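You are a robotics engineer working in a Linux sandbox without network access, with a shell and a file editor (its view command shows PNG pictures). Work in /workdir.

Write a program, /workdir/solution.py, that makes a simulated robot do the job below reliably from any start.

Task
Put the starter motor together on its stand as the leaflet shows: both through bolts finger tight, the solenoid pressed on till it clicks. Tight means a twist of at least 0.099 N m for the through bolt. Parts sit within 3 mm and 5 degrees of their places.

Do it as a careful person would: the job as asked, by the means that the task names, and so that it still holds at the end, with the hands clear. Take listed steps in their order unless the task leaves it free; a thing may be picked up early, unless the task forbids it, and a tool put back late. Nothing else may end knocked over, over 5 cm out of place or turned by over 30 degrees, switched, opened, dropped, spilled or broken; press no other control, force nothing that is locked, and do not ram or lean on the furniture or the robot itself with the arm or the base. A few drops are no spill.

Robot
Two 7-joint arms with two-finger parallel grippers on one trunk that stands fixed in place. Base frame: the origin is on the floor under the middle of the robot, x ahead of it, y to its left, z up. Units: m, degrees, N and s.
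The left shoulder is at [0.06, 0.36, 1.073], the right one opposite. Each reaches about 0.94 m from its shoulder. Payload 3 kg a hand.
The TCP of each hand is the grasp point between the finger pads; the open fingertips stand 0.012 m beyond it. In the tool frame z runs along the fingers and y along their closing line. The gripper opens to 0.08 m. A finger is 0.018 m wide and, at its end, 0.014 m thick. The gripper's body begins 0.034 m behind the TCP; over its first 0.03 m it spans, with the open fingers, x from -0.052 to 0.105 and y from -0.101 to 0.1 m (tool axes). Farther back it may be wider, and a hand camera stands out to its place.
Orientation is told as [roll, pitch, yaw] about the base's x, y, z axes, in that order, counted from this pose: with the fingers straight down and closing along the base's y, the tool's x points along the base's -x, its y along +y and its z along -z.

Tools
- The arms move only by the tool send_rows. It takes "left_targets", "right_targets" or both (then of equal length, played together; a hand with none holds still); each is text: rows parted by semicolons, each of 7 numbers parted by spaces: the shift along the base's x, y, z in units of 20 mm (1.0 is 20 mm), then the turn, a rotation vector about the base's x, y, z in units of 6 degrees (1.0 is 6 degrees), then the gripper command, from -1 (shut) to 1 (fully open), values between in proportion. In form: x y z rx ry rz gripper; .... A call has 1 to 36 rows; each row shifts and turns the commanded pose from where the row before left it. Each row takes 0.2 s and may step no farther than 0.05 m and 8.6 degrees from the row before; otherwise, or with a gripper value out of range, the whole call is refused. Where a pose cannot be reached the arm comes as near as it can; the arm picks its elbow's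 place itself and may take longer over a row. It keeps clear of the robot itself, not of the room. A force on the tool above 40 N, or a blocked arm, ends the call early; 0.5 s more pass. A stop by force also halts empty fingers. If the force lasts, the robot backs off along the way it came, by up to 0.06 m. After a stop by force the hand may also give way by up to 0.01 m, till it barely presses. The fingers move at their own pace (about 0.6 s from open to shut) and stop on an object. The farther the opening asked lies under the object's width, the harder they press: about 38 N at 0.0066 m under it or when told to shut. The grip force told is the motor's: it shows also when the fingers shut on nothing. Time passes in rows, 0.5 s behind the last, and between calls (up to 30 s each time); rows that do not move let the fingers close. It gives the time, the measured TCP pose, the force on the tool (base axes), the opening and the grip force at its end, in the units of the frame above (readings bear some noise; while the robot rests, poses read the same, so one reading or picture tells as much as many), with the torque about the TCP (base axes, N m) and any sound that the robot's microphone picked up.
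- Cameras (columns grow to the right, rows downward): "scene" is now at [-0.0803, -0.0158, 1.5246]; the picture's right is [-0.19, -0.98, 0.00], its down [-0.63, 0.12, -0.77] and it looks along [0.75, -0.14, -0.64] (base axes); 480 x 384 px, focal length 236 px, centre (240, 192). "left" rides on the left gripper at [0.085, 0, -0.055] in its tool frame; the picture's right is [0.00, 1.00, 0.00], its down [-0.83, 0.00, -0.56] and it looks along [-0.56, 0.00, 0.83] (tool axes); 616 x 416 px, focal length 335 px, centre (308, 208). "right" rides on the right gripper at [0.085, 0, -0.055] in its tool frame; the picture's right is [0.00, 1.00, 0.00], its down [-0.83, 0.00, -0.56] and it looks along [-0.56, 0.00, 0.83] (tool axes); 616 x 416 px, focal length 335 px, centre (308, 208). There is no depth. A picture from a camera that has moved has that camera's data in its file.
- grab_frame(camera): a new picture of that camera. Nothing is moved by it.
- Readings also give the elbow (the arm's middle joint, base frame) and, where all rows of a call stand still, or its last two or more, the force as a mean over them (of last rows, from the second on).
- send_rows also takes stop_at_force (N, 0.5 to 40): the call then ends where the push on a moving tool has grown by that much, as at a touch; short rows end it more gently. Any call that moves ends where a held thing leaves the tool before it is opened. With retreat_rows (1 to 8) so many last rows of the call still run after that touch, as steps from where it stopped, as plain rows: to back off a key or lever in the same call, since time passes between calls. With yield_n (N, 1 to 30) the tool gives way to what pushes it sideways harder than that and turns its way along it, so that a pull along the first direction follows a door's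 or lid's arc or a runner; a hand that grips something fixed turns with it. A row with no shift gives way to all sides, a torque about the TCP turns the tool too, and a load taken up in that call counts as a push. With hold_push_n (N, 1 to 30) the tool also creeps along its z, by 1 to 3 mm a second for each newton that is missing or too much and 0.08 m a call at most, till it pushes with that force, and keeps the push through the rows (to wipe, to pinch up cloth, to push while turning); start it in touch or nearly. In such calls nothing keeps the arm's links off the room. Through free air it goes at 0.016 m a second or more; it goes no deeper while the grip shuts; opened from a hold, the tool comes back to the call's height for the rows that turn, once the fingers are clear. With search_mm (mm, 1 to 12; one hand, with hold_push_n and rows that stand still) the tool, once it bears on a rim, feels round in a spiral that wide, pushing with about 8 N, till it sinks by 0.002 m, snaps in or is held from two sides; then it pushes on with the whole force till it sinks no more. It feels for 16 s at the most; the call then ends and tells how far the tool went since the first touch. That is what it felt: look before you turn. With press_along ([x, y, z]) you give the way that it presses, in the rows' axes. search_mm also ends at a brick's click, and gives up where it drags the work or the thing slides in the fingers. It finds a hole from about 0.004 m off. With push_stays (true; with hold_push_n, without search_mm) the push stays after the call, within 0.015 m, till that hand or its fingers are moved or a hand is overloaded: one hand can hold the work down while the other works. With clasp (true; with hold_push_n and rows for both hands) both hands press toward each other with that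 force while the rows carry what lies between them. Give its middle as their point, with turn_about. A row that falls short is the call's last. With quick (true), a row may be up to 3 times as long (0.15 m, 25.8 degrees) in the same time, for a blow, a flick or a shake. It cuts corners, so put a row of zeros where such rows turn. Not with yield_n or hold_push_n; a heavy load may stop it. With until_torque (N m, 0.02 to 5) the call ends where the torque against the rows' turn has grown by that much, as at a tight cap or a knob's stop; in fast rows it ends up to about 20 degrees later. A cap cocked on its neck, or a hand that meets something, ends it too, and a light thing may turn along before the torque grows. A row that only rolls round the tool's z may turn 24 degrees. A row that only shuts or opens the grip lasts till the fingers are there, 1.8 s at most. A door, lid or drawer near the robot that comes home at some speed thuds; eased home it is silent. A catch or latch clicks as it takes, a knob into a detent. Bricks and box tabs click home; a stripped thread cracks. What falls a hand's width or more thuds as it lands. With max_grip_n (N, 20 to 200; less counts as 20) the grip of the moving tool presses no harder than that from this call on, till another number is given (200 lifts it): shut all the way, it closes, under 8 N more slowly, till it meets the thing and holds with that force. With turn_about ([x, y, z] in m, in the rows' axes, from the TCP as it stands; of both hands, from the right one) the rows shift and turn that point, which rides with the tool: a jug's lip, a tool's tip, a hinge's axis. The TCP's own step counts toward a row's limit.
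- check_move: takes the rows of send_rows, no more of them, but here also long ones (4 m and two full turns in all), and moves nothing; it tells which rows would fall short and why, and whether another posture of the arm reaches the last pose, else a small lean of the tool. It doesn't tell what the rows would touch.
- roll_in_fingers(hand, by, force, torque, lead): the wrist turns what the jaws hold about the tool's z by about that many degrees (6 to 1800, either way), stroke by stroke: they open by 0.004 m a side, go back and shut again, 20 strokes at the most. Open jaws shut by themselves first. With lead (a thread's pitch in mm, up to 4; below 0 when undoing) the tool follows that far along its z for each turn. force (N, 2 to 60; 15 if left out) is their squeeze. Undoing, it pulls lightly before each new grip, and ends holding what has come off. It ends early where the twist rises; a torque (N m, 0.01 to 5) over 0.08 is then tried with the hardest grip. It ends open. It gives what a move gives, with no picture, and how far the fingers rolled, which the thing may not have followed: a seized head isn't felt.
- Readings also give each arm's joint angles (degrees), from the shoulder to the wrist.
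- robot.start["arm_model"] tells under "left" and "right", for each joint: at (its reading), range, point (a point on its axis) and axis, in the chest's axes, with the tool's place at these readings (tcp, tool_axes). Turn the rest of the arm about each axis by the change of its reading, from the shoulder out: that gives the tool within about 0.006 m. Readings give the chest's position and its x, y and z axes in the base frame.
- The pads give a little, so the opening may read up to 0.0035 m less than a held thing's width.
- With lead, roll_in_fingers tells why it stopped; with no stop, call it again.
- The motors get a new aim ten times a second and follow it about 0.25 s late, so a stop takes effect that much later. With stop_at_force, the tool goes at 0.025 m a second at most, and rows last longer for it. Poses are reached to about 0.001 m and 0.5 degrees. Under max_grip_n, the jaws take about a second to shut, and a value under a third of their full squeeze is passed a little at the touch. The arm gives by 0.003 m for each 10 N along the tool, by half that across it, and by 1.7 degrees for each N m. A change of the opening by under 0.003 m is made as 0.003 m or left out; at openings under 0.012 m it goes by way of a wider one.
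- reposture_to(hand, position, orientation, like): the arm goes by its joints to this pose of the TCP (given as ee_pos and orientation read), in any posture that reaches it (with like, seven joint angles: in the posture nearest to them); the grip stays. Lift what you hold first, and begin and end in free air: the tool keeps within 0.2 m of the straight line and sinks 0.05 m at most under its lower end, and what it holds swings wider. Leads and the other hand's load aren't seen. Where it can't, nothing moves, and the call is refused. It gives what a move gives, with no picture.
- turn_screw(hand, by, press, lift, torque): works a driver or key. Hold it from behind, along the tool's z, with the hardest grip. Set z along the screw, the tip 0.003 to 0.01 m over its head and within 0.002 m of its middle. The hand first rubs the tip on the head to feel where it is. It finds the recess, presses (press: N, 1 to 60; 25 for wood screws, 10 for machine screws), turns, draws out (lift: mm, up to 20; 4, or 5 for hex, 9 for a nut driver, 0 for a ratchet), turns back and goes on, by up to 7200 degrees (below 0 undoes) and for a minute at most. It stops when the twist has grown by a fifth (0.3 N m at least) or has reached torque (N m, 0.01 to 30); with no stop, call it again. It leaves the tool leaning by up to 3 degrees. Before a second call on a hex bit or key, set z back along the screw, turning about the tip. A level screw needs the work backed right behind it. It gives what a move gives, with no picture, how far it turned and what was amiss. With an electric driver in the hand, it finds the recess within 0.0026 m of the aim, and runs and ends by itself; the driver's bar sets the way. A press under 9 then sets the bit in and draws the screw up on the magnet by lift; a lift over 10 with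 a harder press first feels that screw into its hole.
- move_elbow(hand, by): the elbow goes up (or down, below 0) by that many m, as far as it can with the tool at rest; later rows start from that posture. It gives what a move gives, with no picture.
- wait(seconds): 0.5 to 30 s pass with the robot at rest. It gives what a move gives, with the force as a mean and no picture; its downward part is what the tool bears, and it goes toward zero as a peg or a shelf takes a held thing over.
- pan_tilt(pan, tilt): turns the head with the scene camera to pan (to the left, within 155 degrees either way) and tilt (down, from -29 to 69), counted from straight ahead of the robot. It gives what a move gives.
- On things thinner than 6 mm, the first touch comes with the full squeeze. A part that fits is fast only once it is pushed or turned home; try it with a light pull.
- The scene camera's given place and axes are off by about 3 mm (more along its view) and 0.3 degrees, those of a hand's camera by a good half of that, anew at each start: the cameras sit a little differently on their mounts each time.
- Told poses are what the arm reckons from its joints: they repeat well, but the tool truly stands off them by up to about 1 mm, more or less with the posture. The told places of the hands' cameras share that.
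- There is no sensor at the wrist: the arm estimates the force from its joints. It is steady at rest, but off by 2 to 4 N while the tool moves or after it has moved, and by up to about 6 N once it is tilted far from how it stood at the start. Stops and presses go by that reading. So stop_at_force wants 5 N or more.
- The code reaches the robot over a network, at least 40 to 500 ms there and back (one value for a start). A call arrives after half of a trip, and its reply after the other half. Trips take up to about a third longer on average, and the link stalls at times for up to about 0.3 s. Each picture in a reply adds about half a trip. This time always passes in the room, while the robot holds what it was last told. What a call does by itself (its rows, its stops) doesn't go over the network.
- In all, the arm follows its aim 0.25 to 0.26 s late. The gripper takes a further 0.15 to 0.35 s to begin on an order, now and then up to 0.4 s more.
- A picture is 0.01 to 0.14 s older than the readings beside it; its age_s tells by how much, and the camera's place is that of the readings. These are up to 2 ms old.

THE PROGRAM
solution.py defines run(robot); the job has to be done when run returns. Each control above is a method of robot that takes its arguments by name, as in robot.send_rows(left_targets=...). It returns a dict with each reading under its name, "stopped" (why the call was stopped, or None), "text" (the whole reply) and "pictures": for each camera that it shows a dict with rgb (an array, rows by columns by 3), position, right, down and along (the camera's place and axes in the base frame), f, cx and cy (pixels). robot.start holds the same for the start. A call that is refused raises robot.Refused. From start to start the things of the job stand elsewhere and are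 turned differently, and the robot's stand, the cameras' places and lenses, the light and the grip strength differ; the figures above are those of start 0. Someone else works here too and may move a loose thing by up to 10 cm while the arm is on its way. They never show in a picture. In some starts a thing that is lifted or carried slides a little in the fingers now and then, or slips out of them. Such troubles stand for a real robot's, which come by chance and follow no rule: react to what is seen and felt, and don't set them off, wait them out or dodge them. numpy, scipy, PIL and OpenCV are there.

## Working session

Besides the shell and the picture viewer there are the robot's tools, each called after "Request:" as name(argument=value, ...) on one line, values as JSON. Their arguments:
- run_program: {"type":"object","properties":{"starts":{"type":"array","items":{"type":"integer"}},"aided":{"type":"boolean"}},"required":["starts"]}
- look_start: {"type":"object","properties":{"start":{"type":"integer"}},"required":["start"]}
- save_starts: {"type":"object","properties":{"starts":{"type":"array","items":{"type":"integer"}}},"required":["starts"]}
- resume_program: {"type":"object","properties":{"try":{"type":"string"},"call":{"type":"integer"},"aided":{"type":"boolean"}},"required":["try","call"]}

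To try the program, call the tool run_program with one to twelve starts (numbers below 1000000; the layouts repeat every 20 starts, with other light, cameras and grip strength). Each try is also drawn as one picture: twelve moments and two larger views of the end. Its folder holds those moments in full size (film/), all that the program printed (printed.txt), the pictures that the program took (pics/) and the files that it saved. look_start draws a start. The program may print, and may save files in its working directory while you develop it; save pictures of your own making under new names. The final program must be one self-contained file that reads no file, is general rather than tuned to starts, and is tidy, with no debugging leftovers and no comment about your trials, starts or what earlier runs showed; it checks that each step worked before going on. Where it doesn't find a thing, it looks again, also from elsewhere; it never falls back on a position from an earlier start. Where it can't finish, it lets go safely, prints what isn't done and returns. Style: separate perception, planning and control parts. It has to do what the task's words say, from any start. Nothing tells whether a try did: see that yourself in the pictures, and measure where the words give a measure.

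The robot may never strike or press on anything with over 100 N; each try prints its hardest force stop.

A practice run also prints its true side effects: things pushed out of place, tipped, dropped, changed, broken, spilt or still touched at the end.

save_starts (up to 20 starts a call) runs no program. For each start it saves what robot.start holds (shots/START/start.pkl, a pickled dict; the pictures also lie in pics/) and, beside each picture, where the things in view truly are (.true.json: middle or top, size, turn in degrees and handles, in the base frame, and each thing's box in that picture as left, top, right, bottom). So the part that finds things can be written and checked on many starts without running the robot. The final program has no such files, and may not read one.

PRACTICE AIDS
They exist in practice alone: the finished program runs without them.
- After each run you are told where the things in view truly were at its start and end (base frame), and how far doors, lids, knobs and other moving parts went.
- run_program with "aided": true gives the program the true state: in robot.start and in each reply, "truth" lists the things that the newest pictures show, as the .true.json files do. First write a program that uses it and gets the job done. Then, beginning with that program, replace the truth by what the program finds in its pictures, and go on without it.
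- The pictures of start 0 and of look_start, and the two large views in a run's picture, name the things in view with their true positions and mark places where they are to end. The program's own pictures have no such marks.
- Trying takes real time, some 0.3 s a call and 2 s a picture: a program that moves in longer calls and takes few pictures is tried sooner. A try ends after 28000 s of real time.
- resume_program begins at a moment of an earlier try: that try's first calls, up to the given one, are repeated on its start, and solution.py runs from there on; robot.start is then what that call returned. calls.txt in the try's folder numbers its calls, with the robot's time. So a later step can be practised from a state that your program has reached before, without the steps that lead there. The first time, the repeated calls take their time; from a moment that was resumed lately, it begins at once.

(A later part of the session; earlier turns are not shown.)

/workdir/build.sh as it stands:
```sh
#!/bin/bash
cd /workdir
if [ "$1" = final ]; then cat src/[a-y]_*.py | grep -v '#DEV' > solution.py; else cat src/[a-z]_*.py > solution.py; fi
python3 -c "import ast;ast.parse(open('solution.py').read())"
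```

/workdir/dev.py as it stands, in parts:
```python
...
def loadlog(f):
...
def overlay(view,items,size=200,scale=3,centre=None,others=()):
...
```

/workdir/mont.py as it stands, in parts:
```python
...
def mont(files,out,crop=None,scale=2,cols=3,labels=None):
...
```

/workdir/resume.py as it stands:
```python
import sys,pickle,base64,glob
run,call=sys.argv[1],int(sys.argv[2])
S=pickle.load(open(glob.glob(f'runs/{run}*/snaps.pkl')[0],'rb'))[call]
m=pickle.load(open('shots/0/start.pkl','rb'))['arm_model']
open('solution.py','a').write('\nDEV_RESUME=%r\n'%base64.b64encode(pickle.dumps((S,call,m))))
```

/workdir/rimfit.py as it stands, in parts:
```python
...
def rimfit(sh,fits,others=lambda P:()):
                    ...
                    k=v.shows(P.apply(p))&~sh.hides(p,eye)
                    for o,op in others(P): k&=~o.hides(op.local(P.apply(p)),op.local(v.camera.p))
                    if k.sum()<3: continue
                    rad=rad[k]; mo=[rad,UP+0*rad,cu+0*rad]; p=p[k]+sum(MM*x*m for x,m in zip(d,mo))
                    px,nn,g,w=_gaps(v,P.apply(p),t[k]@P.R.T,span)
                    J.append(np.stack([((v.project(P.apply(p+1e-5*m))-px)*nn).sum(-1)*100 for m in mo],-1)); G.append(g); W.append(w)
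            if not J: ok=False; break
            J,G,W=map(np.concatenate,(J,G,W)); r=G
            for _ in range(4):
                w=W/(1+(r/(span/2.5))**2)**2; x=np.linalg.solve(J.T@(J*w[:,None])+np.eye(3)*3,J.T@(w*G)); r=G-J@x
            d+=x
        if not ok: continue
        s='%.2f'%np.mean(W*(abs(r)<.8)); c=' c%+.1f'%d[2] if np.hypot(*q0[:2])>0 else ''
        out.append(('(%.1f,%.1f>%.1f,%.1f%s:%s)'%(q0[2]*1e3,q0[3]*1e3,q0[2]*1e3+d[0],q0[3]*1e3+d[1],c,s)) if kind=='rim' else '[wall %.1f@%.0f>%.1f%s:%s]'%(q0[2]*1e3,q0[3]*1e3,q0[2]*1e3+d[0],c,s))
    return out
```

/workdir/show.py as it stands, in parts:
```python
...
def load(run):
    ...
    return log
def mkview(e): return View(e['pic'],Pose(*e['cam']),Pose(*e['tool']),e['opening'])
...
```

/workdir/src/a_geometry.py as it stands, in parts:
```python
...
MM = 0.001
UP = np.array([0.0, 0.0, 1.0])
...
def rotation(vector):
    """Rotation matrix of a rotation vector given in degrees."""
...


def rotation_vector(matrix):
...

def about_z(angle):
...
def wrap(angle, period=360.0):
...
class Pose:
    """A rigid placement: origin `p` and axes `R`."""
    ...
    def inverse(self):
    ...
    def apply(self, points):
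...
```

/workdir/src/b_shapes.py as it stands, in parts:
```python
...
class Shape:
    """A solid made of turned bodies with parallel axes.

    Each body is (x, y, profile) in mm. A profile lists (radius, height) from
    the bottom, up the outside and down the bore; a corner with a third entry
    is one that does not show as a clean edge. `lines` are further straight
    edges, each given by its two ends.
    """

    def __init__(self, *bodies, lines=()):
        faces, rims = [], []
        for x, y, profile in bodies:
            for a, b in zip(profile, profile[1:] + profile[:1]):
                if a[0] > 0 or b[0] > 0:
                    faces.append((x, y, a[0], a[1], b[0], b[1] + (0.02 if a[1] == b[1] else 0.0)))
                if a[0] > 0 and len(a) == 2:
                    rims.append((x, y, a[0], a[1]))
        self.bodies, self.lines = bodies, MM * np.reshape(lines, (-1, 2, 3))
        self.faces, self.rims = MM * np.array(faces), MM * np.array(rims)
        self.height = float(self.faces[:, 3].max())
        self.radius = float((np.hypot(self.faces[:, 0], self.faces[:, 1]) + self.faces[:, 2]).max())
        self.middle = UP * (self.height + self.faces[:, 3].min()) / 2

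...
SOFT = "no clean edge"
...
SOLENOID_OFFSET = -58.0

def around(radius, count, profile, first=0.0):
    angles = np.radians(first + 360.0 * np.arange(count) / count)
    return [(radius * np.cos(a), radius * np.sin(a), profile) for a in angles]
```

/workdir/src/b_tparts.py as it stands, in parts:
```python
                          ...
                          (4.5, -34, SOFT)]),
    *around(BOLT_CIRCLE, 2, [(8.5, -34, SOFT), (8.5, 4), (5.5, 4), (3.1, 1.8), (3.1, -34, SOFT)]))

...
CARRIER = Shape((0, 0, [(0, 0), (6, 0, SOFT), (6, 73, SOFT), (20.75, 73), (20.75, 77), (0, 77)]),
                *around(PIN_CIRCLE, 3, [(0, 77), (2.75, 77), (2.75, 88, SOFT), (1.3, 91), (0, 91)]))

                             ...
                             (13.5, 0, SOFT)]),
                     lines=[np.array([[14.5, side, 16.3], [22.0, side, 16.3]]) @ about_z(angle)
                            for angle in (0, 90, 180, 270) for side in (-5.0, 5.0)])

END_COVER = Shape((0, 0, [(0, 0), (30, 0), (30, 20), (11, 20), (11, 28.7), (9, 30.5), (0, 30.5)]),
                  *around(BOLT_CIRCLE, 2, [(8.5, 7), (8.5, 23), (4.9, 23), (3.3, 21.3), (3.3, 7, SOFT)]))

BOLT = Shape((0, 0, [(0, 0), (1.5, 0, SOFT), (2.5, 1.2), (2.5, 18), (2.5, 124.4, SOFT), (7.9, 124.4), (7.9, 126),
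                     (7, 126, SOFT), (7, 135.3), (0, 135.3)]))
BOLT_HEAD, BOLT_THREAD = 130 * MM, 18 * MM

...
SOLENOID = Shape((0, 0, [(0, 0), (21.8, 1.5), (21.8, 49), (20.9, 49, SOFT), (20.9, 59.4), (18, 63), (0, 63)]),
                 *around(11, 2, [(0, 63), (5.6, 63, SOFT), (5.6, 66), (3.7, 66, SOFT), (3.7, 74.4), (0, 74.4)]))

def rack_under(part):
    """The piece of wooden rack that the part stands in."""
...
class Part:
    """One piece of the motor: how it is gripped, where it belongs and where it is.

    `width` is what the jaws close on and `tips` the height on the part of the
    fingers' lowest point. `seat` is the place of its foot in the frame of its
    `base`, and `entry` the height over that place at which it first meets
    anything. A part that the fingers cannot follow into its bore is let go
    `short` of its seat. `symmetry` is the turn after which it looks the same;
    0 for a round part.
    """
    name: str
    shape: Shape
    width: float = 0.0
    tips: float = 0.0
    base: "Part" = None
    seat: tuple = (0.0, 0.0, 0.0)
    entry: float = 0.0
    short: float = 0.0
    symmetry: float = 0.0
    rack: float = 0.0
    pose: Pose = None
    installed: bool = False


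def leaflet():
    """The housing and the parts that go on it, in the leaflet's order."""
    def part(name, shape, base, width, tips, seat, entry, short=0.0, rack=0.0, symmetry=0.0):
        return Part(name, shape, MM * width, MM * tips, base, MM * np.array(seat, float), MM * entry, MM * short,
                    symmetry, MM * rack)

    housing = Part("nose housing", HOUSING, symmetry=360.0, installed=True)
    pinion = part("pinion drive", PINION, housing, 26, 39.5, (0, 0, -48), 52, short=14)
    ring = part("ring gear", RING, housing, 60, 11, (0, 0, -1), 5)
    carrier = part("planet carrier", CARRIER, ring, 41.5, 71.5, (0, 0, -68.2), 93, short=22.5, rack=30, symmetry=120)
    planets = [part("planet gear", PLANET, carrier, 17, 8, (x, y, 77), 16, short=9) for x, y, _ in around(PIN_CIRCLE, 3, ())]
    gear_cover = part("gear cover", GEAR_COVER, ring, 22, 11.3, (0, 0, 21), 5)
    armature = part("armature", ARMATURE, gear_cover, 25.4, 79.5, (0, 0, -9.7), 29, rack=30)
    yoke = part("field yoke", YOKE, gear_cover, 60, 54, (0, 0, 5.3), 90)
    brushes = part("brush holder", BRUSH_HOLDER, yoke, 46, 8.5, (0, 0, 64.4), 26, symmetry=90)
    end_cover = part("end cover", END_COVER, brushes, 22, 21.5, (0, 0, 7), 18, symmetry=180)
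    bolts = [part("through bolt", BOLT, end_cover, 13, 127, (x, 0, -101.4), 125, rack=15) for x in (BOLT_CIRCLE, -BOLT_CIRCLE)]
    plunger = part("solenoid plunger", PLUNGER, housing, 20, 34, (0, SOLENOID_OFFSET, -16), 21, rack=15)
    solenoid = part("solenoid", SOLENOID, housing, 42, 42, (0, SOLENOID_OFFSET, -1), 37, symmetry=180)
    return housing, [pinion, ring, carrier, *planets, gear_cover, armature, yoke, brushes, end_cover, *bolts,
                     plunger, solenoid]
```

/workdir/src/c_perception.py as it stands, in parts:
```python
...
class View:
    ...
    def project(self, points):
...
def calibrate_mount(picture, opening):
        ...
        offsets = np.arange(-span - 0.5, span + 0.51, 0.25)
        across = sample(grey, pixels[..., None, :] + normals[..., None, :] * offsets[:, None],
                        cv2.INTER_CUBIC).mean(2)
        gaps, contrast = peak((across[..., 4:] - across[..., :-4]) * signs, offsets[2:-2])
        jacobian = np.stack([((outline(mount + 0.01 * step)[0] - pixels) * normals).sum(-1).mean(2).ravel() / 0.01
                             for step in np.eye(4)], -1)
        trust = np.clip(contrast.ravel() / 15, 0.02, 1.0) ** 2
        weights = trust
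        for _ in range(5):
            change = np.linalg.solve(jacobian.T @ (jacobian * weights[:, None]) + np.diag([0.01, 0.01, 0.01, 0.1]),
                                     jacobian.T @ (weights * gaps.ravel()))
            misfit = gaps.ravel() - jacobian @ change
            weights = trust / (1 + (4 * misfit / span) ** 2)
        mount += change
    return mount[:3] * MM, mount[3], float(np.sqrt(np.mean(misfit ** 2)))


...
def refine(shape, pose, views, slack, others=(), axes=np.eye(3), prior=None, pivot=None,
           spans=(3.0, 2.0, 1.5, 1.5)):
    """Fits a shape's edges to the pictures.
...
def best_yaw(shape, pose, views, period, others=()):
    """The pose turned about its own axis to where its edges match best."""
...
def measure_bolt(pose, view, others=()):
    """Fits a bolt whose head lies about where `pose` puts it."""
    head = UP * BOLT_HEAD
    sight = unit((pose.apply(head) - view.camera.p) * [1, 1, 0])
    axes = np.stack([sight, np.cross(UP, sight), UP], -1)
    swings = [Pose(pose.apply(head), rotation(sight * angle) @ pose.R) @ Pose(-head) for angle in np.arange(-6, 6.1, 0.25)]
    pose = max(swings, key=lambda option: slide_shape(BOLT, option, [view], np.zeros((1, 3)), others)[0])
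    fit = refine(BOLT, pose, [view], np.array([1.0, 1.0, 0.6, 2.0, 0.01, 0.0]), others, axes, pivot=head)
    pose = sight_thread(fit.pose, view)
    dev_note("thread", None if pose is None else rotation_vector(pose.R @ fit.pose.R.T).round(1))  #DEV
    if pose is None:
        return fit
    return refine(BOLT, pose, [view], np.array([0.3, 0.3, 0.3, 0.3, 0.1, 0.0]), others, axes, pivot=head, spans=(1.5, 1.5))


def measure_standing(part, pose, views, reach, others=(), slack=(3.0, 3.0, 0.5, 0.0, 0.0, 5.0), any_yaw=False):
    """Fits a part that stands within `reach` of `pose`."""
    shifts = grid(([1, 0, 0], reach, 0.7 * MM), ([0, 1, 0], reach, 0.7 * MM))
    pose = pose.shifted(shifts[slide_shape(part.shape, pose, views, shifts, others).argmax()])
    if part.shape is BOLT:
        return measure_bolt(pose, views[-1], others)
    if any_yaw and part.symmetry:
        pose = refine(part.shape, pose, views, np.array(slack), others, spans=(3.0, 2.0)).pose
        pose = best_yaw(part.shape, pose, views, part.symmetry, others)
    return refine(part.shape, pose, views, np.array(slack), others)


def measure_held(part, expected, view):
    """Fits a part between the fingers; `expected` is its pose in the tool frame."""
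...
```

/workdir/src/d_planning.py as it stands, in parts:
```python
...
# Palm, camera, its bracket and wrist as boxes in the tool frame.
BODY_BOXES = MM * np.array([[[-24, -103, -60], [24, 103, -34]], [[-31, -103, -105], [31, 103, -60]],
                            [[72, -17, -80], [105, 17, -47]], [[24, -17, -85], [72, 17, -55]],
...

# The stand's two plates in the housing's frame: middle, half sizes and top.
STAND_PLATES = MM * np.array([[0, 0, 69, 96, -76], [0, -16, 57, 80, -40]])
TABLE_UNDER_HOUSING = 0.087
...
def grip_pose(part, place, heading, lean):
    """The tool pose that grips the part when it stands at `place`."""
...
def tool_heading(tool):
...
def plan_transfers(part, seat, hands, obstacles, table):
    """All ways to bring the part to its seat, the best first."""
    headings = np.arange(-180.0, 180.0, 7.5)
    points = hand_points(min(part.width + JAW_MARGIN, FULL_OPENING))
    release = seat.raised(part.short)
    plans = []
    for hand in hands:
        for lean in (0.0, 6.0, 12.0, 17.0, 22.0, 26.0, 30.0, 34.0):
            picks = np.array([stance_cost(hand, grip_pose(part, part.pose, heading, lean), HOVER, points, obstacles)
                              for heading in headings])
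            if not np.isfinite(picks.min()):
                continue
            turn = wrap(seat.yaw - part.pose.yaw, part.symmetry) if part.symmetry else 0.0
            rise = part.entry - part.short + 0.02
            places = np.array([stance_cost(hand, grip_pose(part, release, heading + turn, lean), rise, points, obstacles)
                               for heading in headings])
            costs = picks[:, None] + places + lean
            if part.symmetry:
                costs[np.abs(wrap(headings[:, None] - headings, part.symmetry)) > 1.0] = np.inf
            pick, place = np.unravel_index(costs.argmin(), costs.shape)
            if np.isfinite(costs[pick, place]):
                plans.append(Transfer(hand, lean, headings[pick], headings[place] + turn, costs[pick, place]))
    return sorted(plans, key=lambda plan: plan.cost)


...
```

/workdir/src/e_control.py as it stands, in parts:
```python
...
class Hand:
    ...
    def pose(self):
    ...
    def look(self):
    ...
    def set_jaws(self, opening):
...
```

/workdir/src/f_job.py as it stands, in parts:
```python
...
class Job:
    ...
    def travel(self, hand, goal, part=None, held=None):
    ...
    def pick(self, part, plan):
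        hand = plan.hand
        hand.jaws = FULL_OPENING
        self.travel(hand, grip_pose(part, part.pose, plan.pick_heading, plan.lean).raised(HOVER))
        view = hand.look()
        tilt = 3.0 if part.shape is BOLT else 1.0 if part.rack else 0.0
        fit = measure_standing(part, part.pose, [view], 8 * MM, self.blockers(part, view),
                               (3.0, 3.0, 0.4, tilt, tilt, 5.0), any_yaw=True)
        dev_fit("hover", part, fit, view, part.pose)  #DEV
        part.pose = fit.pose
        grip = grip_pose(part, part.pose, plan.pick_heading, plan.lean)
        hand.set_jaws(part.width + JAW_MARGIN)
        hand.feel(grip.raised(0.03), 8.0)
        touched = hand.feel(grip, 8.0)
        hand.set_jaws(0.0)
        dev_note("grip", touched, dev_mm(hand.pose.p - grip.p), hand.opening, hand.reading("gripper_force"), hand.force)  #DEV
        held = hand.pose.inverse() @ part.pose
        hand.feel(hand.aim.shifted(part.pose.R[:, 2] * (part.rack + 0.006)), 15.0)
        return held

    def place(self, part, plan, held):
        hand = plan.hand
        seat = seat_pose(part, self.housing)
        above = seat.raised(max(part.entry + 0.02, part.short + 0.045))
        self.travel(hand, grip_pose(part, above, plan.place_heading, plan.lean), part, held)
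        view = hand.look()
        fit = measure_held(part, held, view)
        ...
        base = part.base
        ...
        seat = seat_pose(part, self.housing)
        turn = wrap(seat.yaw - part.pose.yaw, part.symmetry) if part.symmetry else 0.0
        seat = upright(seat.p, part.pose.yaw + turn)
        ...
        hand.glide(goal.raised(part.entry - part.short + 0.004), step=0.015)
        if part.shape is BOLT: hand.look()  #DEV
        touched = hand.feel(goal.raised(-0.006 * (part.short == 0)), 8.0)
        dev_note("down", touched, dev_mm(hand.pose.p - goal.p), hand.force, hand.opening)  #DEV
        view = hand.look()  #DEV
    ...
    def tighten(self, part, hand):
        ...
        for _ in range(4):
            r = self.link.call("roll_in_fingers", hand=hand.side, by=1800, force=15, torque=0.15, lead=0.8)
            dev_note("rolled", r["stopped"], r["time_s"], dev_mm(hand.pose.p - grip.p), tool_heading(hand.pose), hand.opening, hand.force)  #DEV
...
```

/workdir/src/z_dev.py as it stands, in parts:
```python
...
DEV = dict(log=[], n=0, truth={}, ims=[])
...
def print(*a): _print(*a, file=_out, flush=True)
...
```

View /workdir/v/a.png

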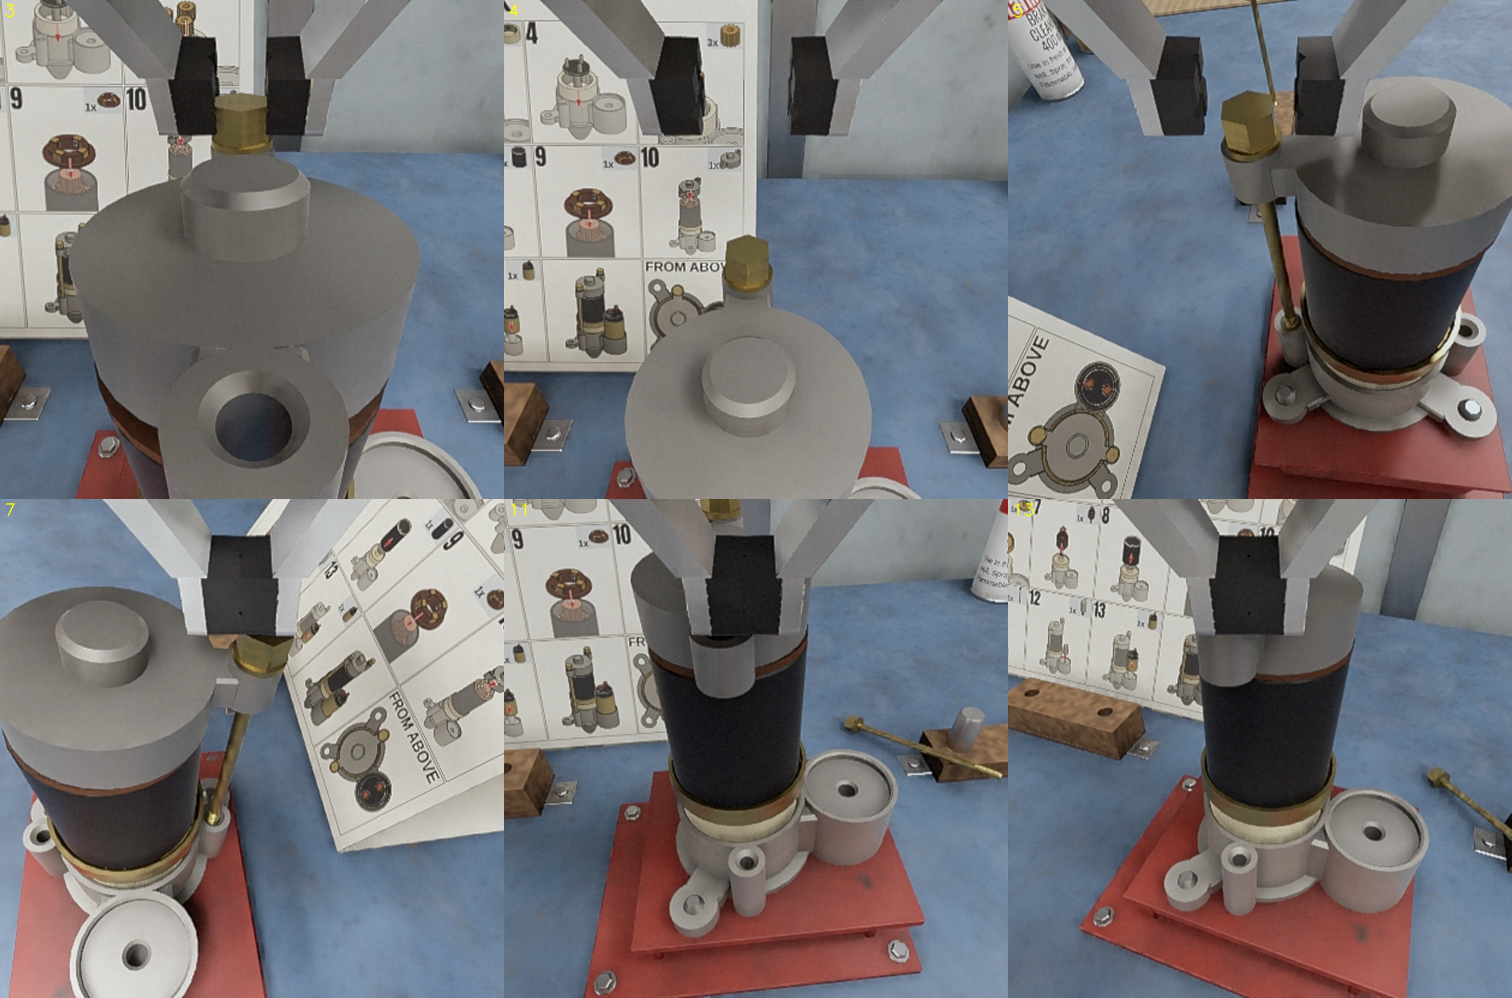

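View /workdir/runs/014_start1/film.png

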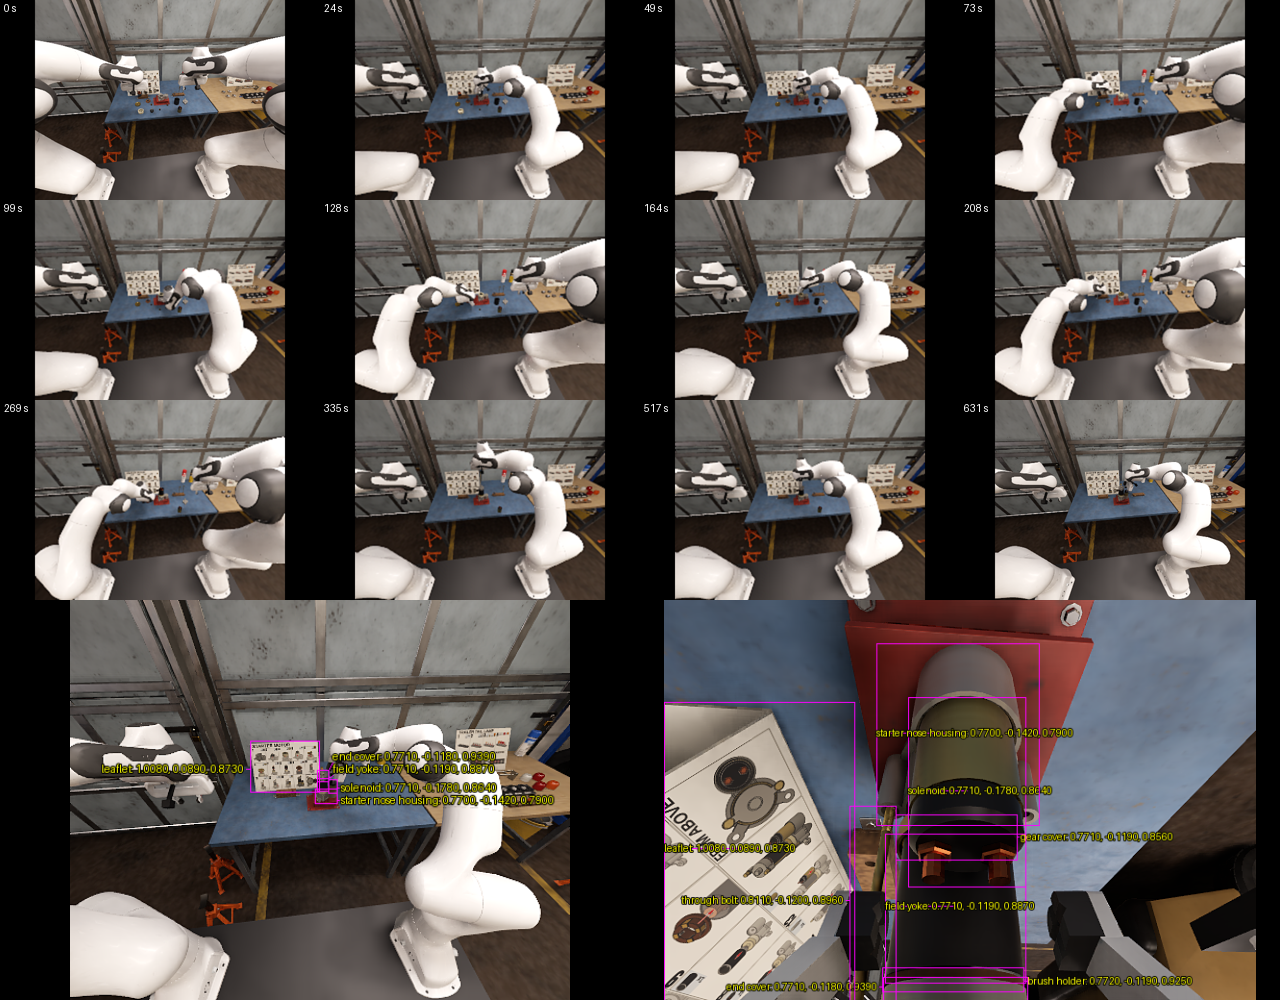

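```bash
cd /workdir
python3 - <<'E'
s=open('src/b_shapes.py').read()
s=s.replace('''    edges, each given by its two ends.
    """

    def __init__(self, *bodies, lines=()):''','''    edges, each given by its two ends. `period` is the turn after which the
    solid looks the same; 0 for a round one.
    """

    def __init__(self, *bodies, lines=(), period=0.0):''')
s=s.replace("self.bodies, self.lines = bodies, MM * np.reshape(lines, (-1, 2, 3))","self.lines, self.period = MM * np.reshape(lines, (-1, 2, 3)), period")
s=s.replace('''    return [(radius * np.cos(a), radius * np.sin(a), profile) for a in angles]
''','''    return [(radius * np.cos(a), radius * np.sin(a), profile) for a in angles]


def repeated(count, *lines):
    return [np.array(line) @ about_z(360.0 * i / count) for i in range(count) for line in lines]
''')
s=s.replace("def around(radius, count, profile, first=0.0):\n    angles = np.radians(first + 360.0 * np.arange(count) / count)","def around(radius, count, profile):\n    angles = 2 * np.pi * np.arange(count) / count")
open('src/b_shapes.py','w').write(s)
s=open('src/b_tparts.py').read()
s=s.replace("(3.1, -34, SOFT)]))","(3.1, -34, SOFT)]), period=360)")
s=s.replace("(1.3, 91), (0, 91)]))","(1.3, 91), (0, 91)]), period=120)")
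s=s.replace('''lines=[np.array([[14.5, side, 16.3], [22.0, side, 16.3]]) @ about_z(angle)
                            for angle in (0, 90, 180, 270) for side in (-5.0, 5.0)])''','''lines=repeated(4, [(14.5, 5, 16.3), (22, 5, 16.3)], [(14.5, -5, 16.3), (22, -5, 16.3)]), period=90)''')
s=s.replace("(3.3, 7, SOFT)]))","(3.3, 7, SOFT)]), period=180)")
s=s.replace("(3.7, 74.4), (0, 74.4)]))","(3.7, 74.4), (0, 74.4)]), period=180)")
a=s.index('BOLT = Shape'); b=s.index('BOLT_HEAD')
s=s[:a]+'''BOLT = Shape((0, 0, [(0, 0), (1.5, 0, SOFT), (2.5, 1.2), (2.5, 18), (2.5, 124, SOFT), (8, 124), (8, 125.5),
                     (6.5, 125.5, SOFT), (6.5, 127, SOFT), (6.4, 135, SOFT), (0, 135)]),
             lines=repeated(6, [(-3.75, 6.5, 135), (3.75, 6.5, 135)], [(7.5, 0, 127), (7.5, 0, 134)]), period=60)
'''+s[b:]
s=s.replace(''' `symmetry` is the turn after which it looks the same;
    0 for a round part.''',''' A `keyed` part has to be turned as in the leaflet.''')
s=s.replace("    symmetry: float = 0.0\n","    keyed: bool = False\n")
s=s.replace("rack=0.0, symmetry=0.0):","rack=0.0, keyed=False):").replace("                    symmetry, MM * rack)","                    keyed, MM * rack)")
s=s.replace("HOUSING, symmetry=360.0,","HOUSING,")
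import re
s=re.sub(r"symmetry=\d+","keyed=True",s)
s=s.replace("13, 127, (x, 0, -101.4), 125, rack=15)","13, 127, (x, 0, -96), 120, short=2, rack=15)")
s=s.replace("housing, 20, 34, (0, SOLENOID_OFFSET, -16), 21, rack=15)","housing, 20, 32, (0, SOLENOID_OFFSET, -17), 22, rack=15)")
open('src/b_tparts.py','w').write(s)
for f in ('c_perception','d_planning','f_job'):
    s=open(f'src/{f}.py').read()
    s=s.replace("wrap(seat.yaw - part.pose.yaw, part.symmetry) if part.symmetry else 0.0","wrap(seat.yaw - part.pose.yaw, part.shape.period) if part.keyed else 0.0")
    s=s.replace("            if part.symmetry:\n","            if part.keyed:\n").replace("if any_yaw and part.symmetry:","if any_yaw and part.shape.period:").replace("part.symmetry","part.shape.period")
    if f=='c_perception':
        s=s.replace('''    if part.shape is BOLT:
        return measure_bolt(pose, views[-1], others)
    if any_yaw''','''    if part.shape is BOLT:
        return measure_bolt(best_yaw(BOLT, pose, views, BOLT.period, others), views[-1], others)
    if any_yaw''')
        s=s.replace("2.0, 0.01, 0.0])","2.0, 0.01, 3.0])").replace("0.3, 0.1, 0.0])","0.3, 0.1, 1.0])")
    if f=='d_planning':
        s=s.replace("[[[-24, -103, -60], [24, 103, -34]], [[-31, -103, -105], [31, 103, -60]],","[[[-52, -103, -64], [24, 103, -34]], [[-52, -103, -105], [31, 103, -60]],")
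        s=s.replace("(0.0, 6.0, 12.0, 17.0, 22.0, 26.0, 30.0, 34.0)","(0.0, 6.0, 12.0, 17.0, 22.0, 26.0, 30.0, 34.0, 38.0)")
        s=s.replace("[0, -16, 57, 80, -40]])","[0, -16, 57, 80, -40], [0, 27, 60, 11, -28]])")
        s=s.replace("# The stand's two plates in","# The stand's two plates and the housing's lugs in")
    if f=='f_job':
        s=s.replace('''        held = hand.pose.inverse() @ part.pose
''','''        if part.shape is BOLT:
            part.pose = Pose(part.pose.p, part.pose.R @ about_z(wrap(plan.pick_heading - part.pose.yaw, BOLT.period)))
        held = hand.pose.inverse() @ part.pose
''')
        s=s.replace("lead=0.8)","lead=0.8)").replace("for _ in range(4):","for _ in range(5):")
        s=s.replace('''        self.travel(hand, grip_pose(part, above, plan.place_heading, plan.lean), part, held)
''','''        if self.travel(hand, grip_pose(part, above, plan.place_heading, plan.lean), part, held):
            raise RuntimeError("slipped")
''')
    open(f'src/{f}.py','w').write(s)
E
cat > t3.py <<'E'
exec(open('show.py').read().split("if __name__")[0]); exec(open('rimfit.py').read())
B=leaflet()[1][-3]; fits=[]
for f in('runs/011_start1/log.pkl','runs/010_start8/log.pkl'):
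    log,T=loadlog(f); vs=[e['view'] for e in log if e['name']=='through bolt']
    P=Pose([.8605,-.36,.745],rotation([0,-3,0])); B.pose=P; r=rack_under(B); o=[(r.shape,r.pose)]
    ft=refine(BOLT,P,vs,np.array([3,3,3,3,3,3]),o,spans=(4,3,2,1.5,1.5)); P=ft.pose; print(P.p,rotation_vector(P.R),ft.support); fits.append((vs,P))
    for v in vs: 
        q=measure_bolt(P,v,o); print('   single',((q.pose.apply(UP*.13)-P.apply(UP*.13))*1e3).round(1),rotation_vector(q.pose.R@P.R.T).round(1))
print(*rimfit(BOLT,fits))
ims=[]
for run,ids in(('013',(46,47,52,53)),('014',(0,1))):
  log=load(run)
  for i in ids:
    e=log[i]; v=mkview(e); f=e['fits'][0]; P=Pose(*f['before']); B.pose=P; r=rack_under(B)
    if f['tag']=='held': P=Pose(P.p,P.R@about_z(wrap(tool_heading(v.tool)-P.yaw,60)))
    ft=measure_standing(B,P,[v],.004,[(r.shape,r.pose)]) if f['tag']=='hover' else measure_held(B,v.tool.inverse()@P,v)
    print(i,f['tag'],((ft.pose.apply([0,0,.13])-P.apply([0,0,.13]))*1e3).round(1),ft.pose.apply([0,0,.13]).round(4),rotation_vector(ft.pose.R).round(2),ft.support)
    ims.append(overlay(v,[(BOLT,ft.pose)],70,5,v.project(ft.pose.apply([0,0,.128]))))
mont(ims[:4],'v/a.png',None,1,4)
E
python3 t3.py | grep -v thread;  sed -i 's/t\[.yaw.\]+90)/t["yaw"]+90)/' t2.py; python3 t2.py 0 | cut -c1-120 | tail -5
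```

```text
[ 0.8615026  -0.35958348  0.74573938] [ 0.10717332 -2.99610478  0.42571229] 0.7729793190956116
   single [ 0.2  0.1 -0.1] [ 0.2  0.  -0.8]
   single [-0.  -0.1 -0.2] [-0.1 -0.2  0.2]
   single [0.2 0.  0. ] [ 0.2 -0.1 -0.3]
[ 0.86018012 -0.35902363  0.74522426] [ 0.18321535 -2.8181664   0.09034689] 0.7576345801353455
   single [ 0.2 -0.2 -0.2] [ 0.1 -0.3 -0.5]
   single [ 0.2 -0.1 -0.4] [-0.1 -0.   0. ]
   single [0.2 0.2 0.1] [ 0.1 -0.   0.1]
(2.5,1.2>3.0,0.5:0.13) (2.5,18.0>2.5,18.1:0.83) (8.0,124.0>7.7,123.9:0.88) (8.0,125.5>8.0,125.9:0.65) [wall 2.5@1>2.4:0.38] [wall 2.5@18>2.6:0.88] [wall 6.5@127>7.4:0.74]
46 hover [2.4 0.3 0.2] [ 0.8555 -0.3597  0.875 ] [ 0.17 -2.89  0.6 ] 0.7915699481964111
47 held [-1.5  0.2 -0.5] [ 0.8109 -0.1182  1.0971] [ 0.85 -1.65 -0.22] 0.7295058965682983
52 hover [ 0.4 -0.2 -0.1] [ 0.8672 -0.4152  0.8748] [0.41 2.66 0.14] 0.7226774096488953
53 held [ 1.1  0.3 -0.6] [ 0.7328 -0.1177  1.0976] [-0.17 -0.13 -0.07] 0.644209086894989
0 hover [2.4 0.3 0.1] [ 0.8556 -0.3597  0.875 ] [ 0.24 -2.78 -0.51] 0.772402286529541
1 held [-1.4 -0.3  0. ] [ 0.8117 -0.1182  1.097 ] [ 0.8  -0.17 -0.17] 0.6744120121002197
0 end cover [('r', 0.0, 0.0, -2, 14), ('r', 6.0, -7.5, -10, 22), ('r', 12.0, -7.5, -10, 29)] 0.48
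0 through bolt [('r', 12.0, 0.0, 15, 29), ('r', 17.0, 0.0, 8, 33), ('r', 22.0, -7.5, 0, 38)] 0.25
0 through bolt [('r', 6.0, -7.5, 0, 19), ('r', 12.0, -7.5, 0, 22), ('r', 17.0, -7.5, 0, 28)] 0.28
0 solenoid plunger [('r', 38.0, 15.0, 90, 100), ('r', 34.0, 15.0, 82, 151), ('r', 30.0, -15.0, 82, 222)] 0.55
0 solenoid [('r', 38.0, -67.5, 88, 99), ('r', 34.0, -67.5, 88, 119), ('r', 30.0, -60.0, 95, 145)] 0.63
```

```bash
cd /workdir; python3 - <<'E'
s=open('src/b_tparts.py').read()
s=s.replace('''(2.5, 124, SOFT), (8, 124), (8, 125.5),
                     (6.5, 125.5, SOFT), (6.5, 127, SOFT), (6.4, 135, SOFT), (0, 135)]),''','''(2.5, 124.1, SOFT), (7.85, 124.1), (7.85, 125.8),
                     *[(6.4, z, SOFT) for z in (125.8, 128, 130.5, 133, 135)], (0, 135)]),''')
open('src/b_tparts.py','w').write(s)
s=open('src/f_job.py').read()
s=s.replace('''        hand.set_jaws(0.0)
''','''        hand.look()  #DEV
        hand.set_jaws(0.0)
''')
open('src/f_job.py','w').write(s)
E
./build.sh;  python3 resume.py 013 191
```

```text
(no output)
```

Request:
resume_program(try="013_start1", call=191, aided=true)

```text
start 1: the program ran to its end; ended at 983 s after 113 calls; force stops 0; side effects: none; picture: runs/015_start1/film.png
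truly, at the start (base frame, m): pinion drive middle [0.601, 0.001, 0.763], turned -85.0 degrees; ring gear middle [0.617, 0.12, 0.752], turned -104.0 degrees; planet carrier middle [0.86, 0.06, 0.79], turned -90.0 degrees; planet gear middle [0.684, -0.182, 0.746], turned -69.0 degrees; planet gear middle [0.713, 0.003, 0.746], turned -109.0 degrees; planet gear middle [0.625, -0.086, 0.746], turned -107.0 degrees; gear cover middle [0.74, 0.162, 0.749], turned -97.0 degrees; armature middle [0.86, 0.14, 0.798], turned -90.0 degrees; field yoke middle [0.707, -0.296, 0.774], turned -115.0 degrees; brush holder middle [0.778, 0.04, 0.748], turned -95.0 degrees; end cover middle [0.715, -0.404, 0.755], turned -107.0 degrees; solenoid plunger middle [0.86, -0.305, 0.77], turned -90.0 degrees; through bolt middle [0.857, -0.36, 0.812], turned -90.0 degrees; through bolt middle [0.863, -0.415, 0.812], turned -90.0 degrees; solenoid middle [0.579, -0.297, 0.777], turned -77.0 degrees; starter nose housing middle [0.77, -0.142, 0.79], turned -90.0 degrees
truly, at the end (base frame, m): ring gear middle [0.77, -0.119, 0.838], turned -127.0 degrees; gear cover middle [0.771, -0.119, 0.856], turned -111.0 degrees; field yoke middle [0.771, -0.119, 0.887], turned -100.0 degrees; brush holder middle [0.77, -0.118, 0.926], turned -94.0 degrees; end cover middle [0.771, -0.117, 0.943], turned -94.0 degrees; through bolt middle [0.812, -0.12, 0.889], turned 85.0 degrees; through bolt middle [0.724, -0.112, 0.899], turned 7.0 degrees; solenoid middle [0.771, -0.178, 0.863], turned -91.0 degrees; starter nose housing middle [0.771, -0.142, 0.79], turned -90.0 degrees; leaflet middle [1.008, 0.089, 0.873], turned -90.0 degrees
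```

```bash
cd /workdir; grep -v '^glide' runs/015_start1/out.txt | cut -c1-330
```

```text
SNAP at call 191
===== through bolt
plan right 12.0 0.0 15 28
thread [ 0. -0. -0.]
  fit 0 hover through bolt moved [1.5 0.3 0.4] [0.2 0.  0. ] sup 0.72/152 at [ 861.5 -359.5  745.4] yaw 0.0
grip False [ 0.5  0.  -0.4] 0.012 42.1 [-2.5  0.4  0.9]
thread [-0. -0. -0.]
  fit 2 held through bolt moved [ 0.2 -0.1  0.4] [-0.   0.   0.2] sup 0.82/173 at [ 813.1 -118.2  968.5] yaw 15.2
  fit 2 base end cover moved [ 0.4 -0.1 -0. ] [-0.   0.  -0.1] sup 0.83/203 at [ 772.4 -118.6  924.1] yaw 0.1
down False [0.5 0.7 0.9] [-0.4  1.1  0.1] 0.012
  TRUTH through bolt [0.813, -0.118, 0.898] [0.831, 0.966] yaw -75.0 tilt 0
thread None
  fit 5 seated through bolt moved [1.  0.6 0.1] [-0.3 -0.1 -1.8] sup 0.71/86 at [ 814.6 -118.   828.2] yaw 13.4
  TRUTH through bolt [0.813, -0.118, 0.896] [0.828, 0.964] yaw -77.0 tilt 1
SNAP at call 210
regrip False [-0.4  0.3 -0. ] [9.3, 59.5, 20.3, 43.0, -17.9, 79.7, 5.5]
   TEXT ['fingers rolled: 1000.0', 'strokes: 7']
rolled None 418.0 [-2.6 -2.2 -2.6] -82.1 0.0215 [-3.9  1.8 -0.4]
  TRUTH through bolt [0.812, -0.12, 0.893] [0.826, 0.961] yaw 8.0 tilt 0
   TEXT ['fingers rolled: 900.0', 'strokes: 6']
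rolled None 480.4 [-2.6 -2.6 -3.9] -82.9 0.0215 [-1.7  2.2  0.9]
  TRUTH through bolt [0.812, -0.12, 0.891] [0.823, 0.958] yaw -173.0 tilt 0
   TEXT ['fingers rolled: 436.0', 'strokes: 8']
rolled None 547.9 [-2.3 -2.7 -5.3] -49.9 0.021 [-3.4  1.5 -0.7]
  TRUTH through bolt [0.812, -0.12, 0.889] [0.822, 0.957] yaw 100.0 tilt 0
   TEXT ['fingers rolled: 8.0', 'strokes: 2']
rolled the twist at the wrist rose to the torque asked for 561.6 [-2.4 -2.7 -5.4] -64.00017453301379 0.0215 [-2.4  1.4  0.5]
  TRUTH through bolt [0.812, -0.12, 0.889] [0.822, 0.957] yaw 87.0 tilt 0
SNAP at call 225
===== through bolt
plan right 12.0 -7.5 0 23
thread [-0.  -0.4 -0. ]
  fit 10 hover through bolt moved [0.7 0.2 0.2] [ 0.3 -0.4  0.2] sup 0.82/152 at [ 861.2 -414.5  745.1] yaw 0.2
grip False [-0.4 -0.3 -0.3] 0.0121 42.1 [-2.   0.4 -0.5]
thread [-0.   0.7 -0. ]
  fit 12 held through bolt moved [ 0.2 -0.6  0.1] [-0.3  0.7  0.3] sup 0.82/175 at [ 730.7 -118.2  967.8] yaw -0.0
  fit 12 base end cover moved [3.7 1.8 0.2] [-0.   0.  -0.8] sup 0.36/299 at [ 776.1 -116.8  924.3] yaw -0.7
down False [-1.2  0.8  1. ] [-7.9  2.4  2.8] 0.012
  TRUTH through bolt [0.812, -0.12, 0.889] [0.822, 0.957] yaw 87.0 tilt 0
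  TRUTH through bolt [0.727, -0.115, 0.899] [0.831, 0.967] yaw -90.0 tilt 5
thread [-0.2  7.6  0.1]
  fit 15 seated through bolt moved [-7.4  1.7  0.4] [0.7 7.6 0.9] sup 0.51/167 at [ 718.7 -113.6  829.3] yaw 0.8
  TRUTH through bolt [0.812, -0.12, 0.889] [0.822, 0.957] yaw 87.0 tilt 0
  TRUTH through bolt [0.725, -0.115, 0.899] [0.831, 0.967] yaw -90.0 tilt 7
SNAP at call 244
regrip False [-0.  -0.3  0.4] [13.8, 42.0, 7.8, 70.7, -2.3, 74.7, 0.3]
   TEXT ['fingers rolled: 1010.0', 'strokes: 7']
rolled None 663.6 [-3.1  2.3  2.8] -90.6966356767618 0.024 [-2.6  1.1  0.2]
  TRUTH through bolt [0.812, -0.12, 0.889] [0.822, 0.957] yaw 87.0 tilt 0
  TRUTH through bolt [0.725, -0.113, 0.899] [0.83, 0.967] yaw -29.0 tilt 7
   TEXT ['fingers rolled: 900.0', 'strokes: 6']
rolled None 725.8 [-3.8  3.   2. ] -91.70818885485208 0.0239 [-3.4  0.8 -1. ]
  TRUTH through bolt [0.812, -0.12, 0.889] [0.822, 0.957] yaw 86.0 tilt 0
  TRUTH through bolt [0.724, -0.113, 0.899] [0.83, 0.967] yaw 154.0 tilt 7
   TEXT ['fingers rolled: 900.0', 'strokes: 6']
rolled None 788.2 [-2.4  1.4  3.9] -92.15516491361059 0.0234 [-2.7  1.1  1.7]
  TRUTH through bolt [0.812, -0.12, 0.889] [0.822, 0.957] yaw 85.0 tilt 0
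  TRUTH through bolt [0.725, -0.113, 0.899] [0.831, 0.967] yaw -2.0 tilt 7
   TEXT ['fingers rolled: 890.0', 'strokes: 6']
rolled None 851.2 [-2.3  1.7  4.8] -82.65506369177916 0.0215 [-3.2  0.3 -0.3]
  TRUTH through bolt [0.812, -0.12, 0.889] [0.822, 0.957] yaw 86.0 tilt 0
  TRUTH through bolt [0.725, -0.113, 0.899] [0.83, 0.967] yaw -173.0 tilt 7
   TEXT ['fingers rolled: 900.0', 'strokes: 6']
rolled None 913.3 [-3.1  2.3  5.7] -83.09827782613324 0.021 [-3.2  1.1 -0.5]
  TRUTH through bolt [0.812, -0.12, 0.889] [0.822, 0.957] yaw 85.0 tilt 0
  TRUTH through bolt [0.724, -0.112, 0.899] [0.831, 0.967] yaw 7.0 tilt 7
SNAP at call 262
===== solenoid plunger
plan right 38.0 15.0 82 95
  fit 21 hover solenoid plunger moved [2.2 0.5 0.6] [-0.  -0.1 -0. ] sup 0.70/184 at [ 862.3 -304.5  745.6] yaw -0.0
grip False [-0.9 -0.  -0.5] 0.0191 42.1 [-1.1  1.8 -0.2]
  fit 23 held solenoid plunger moved [-0.1 -0.5  0.7] [-0.4  0.  -0. ] sup 0.65/163 at [ 770.5 -177.8  856.2] yaw 67.6
  fit 23 base nose housing moved [ 0.3 -0.5  0.3] [0.  0.  0.2] sup 0.80/850 at [ 771.2 -120.3  828. ] yaw 0.3
down True [-0.2  0.6  0.3] [-3.1  1.1 -0.4] 0.0191
  TRUTH solenoid plunger [0.77, -0.179, 0.835] [0.81, 0.86] yaw -22.0 tilt 1
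  fit 25 seated solenoid plunger moved [-0.4  0.3  0. ] [-0.3  0.2 -0. ] sup 0.73/153 at [ 771.  -178.1  811. ] yaw 67.6
  TRUTH solenoid plunger [0.77, -0.178, 0.835] [0.81, 0.86] yaw -22.0 tilt 0
SNAP at call 280
===== solenoid
plan right 38.0 82.5 70 102
  fit 26 hover solenoid moved [ 0.5 -0.2 -0.3] [ 0. -0. -0.] sup 0.67/551 at [ 579.5 -297.2  739.7] yaw 13.0
grip False [ 0.1 -0.2 -0.6] 0.0435 42.0 [-3.   0.8 -0.6]
  fit 28 held solenoid moved [-0.  -0.4 -0.1] [-0.  -0.   1.3] sup 0.62/497 at [ 771.6 -178.6  883.3] yaw 1.7
  fit 28 base nose housing moved [ 0.1  0.4 -0.2] [0. 0. 0.] sup 0.80/511 at [ 771.3 -119.9  827.8] yaw 0.3
down True [-0.1  0.5  0.8] [-2.4 -0.3 -3.8] 0.0435
  TRUTH solenoid [0.771, -0.178, 0.865] [0.827, 0.902] yaw -91.0 tilt 1
SNAP at call 294
press 15 None [ 0.2 -0.1  0.2] [-4.   0.4 10.6] 0.0435
  TRUTH solenoid [0.771, -0.178, 0.864] [0.827, 0.901] yaw -92.0 tilt 1
   TEXT ['heard: snap']
press 30 None [-0.3 -0.7 -0.8] [-10.   -0.2  25.3] 0.0435
  TRUTH solenoid [0.771, -0.178, 0.863] [0.826, 0.9] yaw -91.0 tilt 0
  fit 32 seated solenoid moved [-0.3 -0.8 -0.7] [-0.  -0.1  2. ] sup 0.59/553 at [ 771.4 -178.7  826.1] yaw 2.3
  TRUTH solenoid [0.771, -0.178, 0.863] [0.826, 0.9] yaw -91.0 tilt 0
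SNAP at call 304

 END ..........
```

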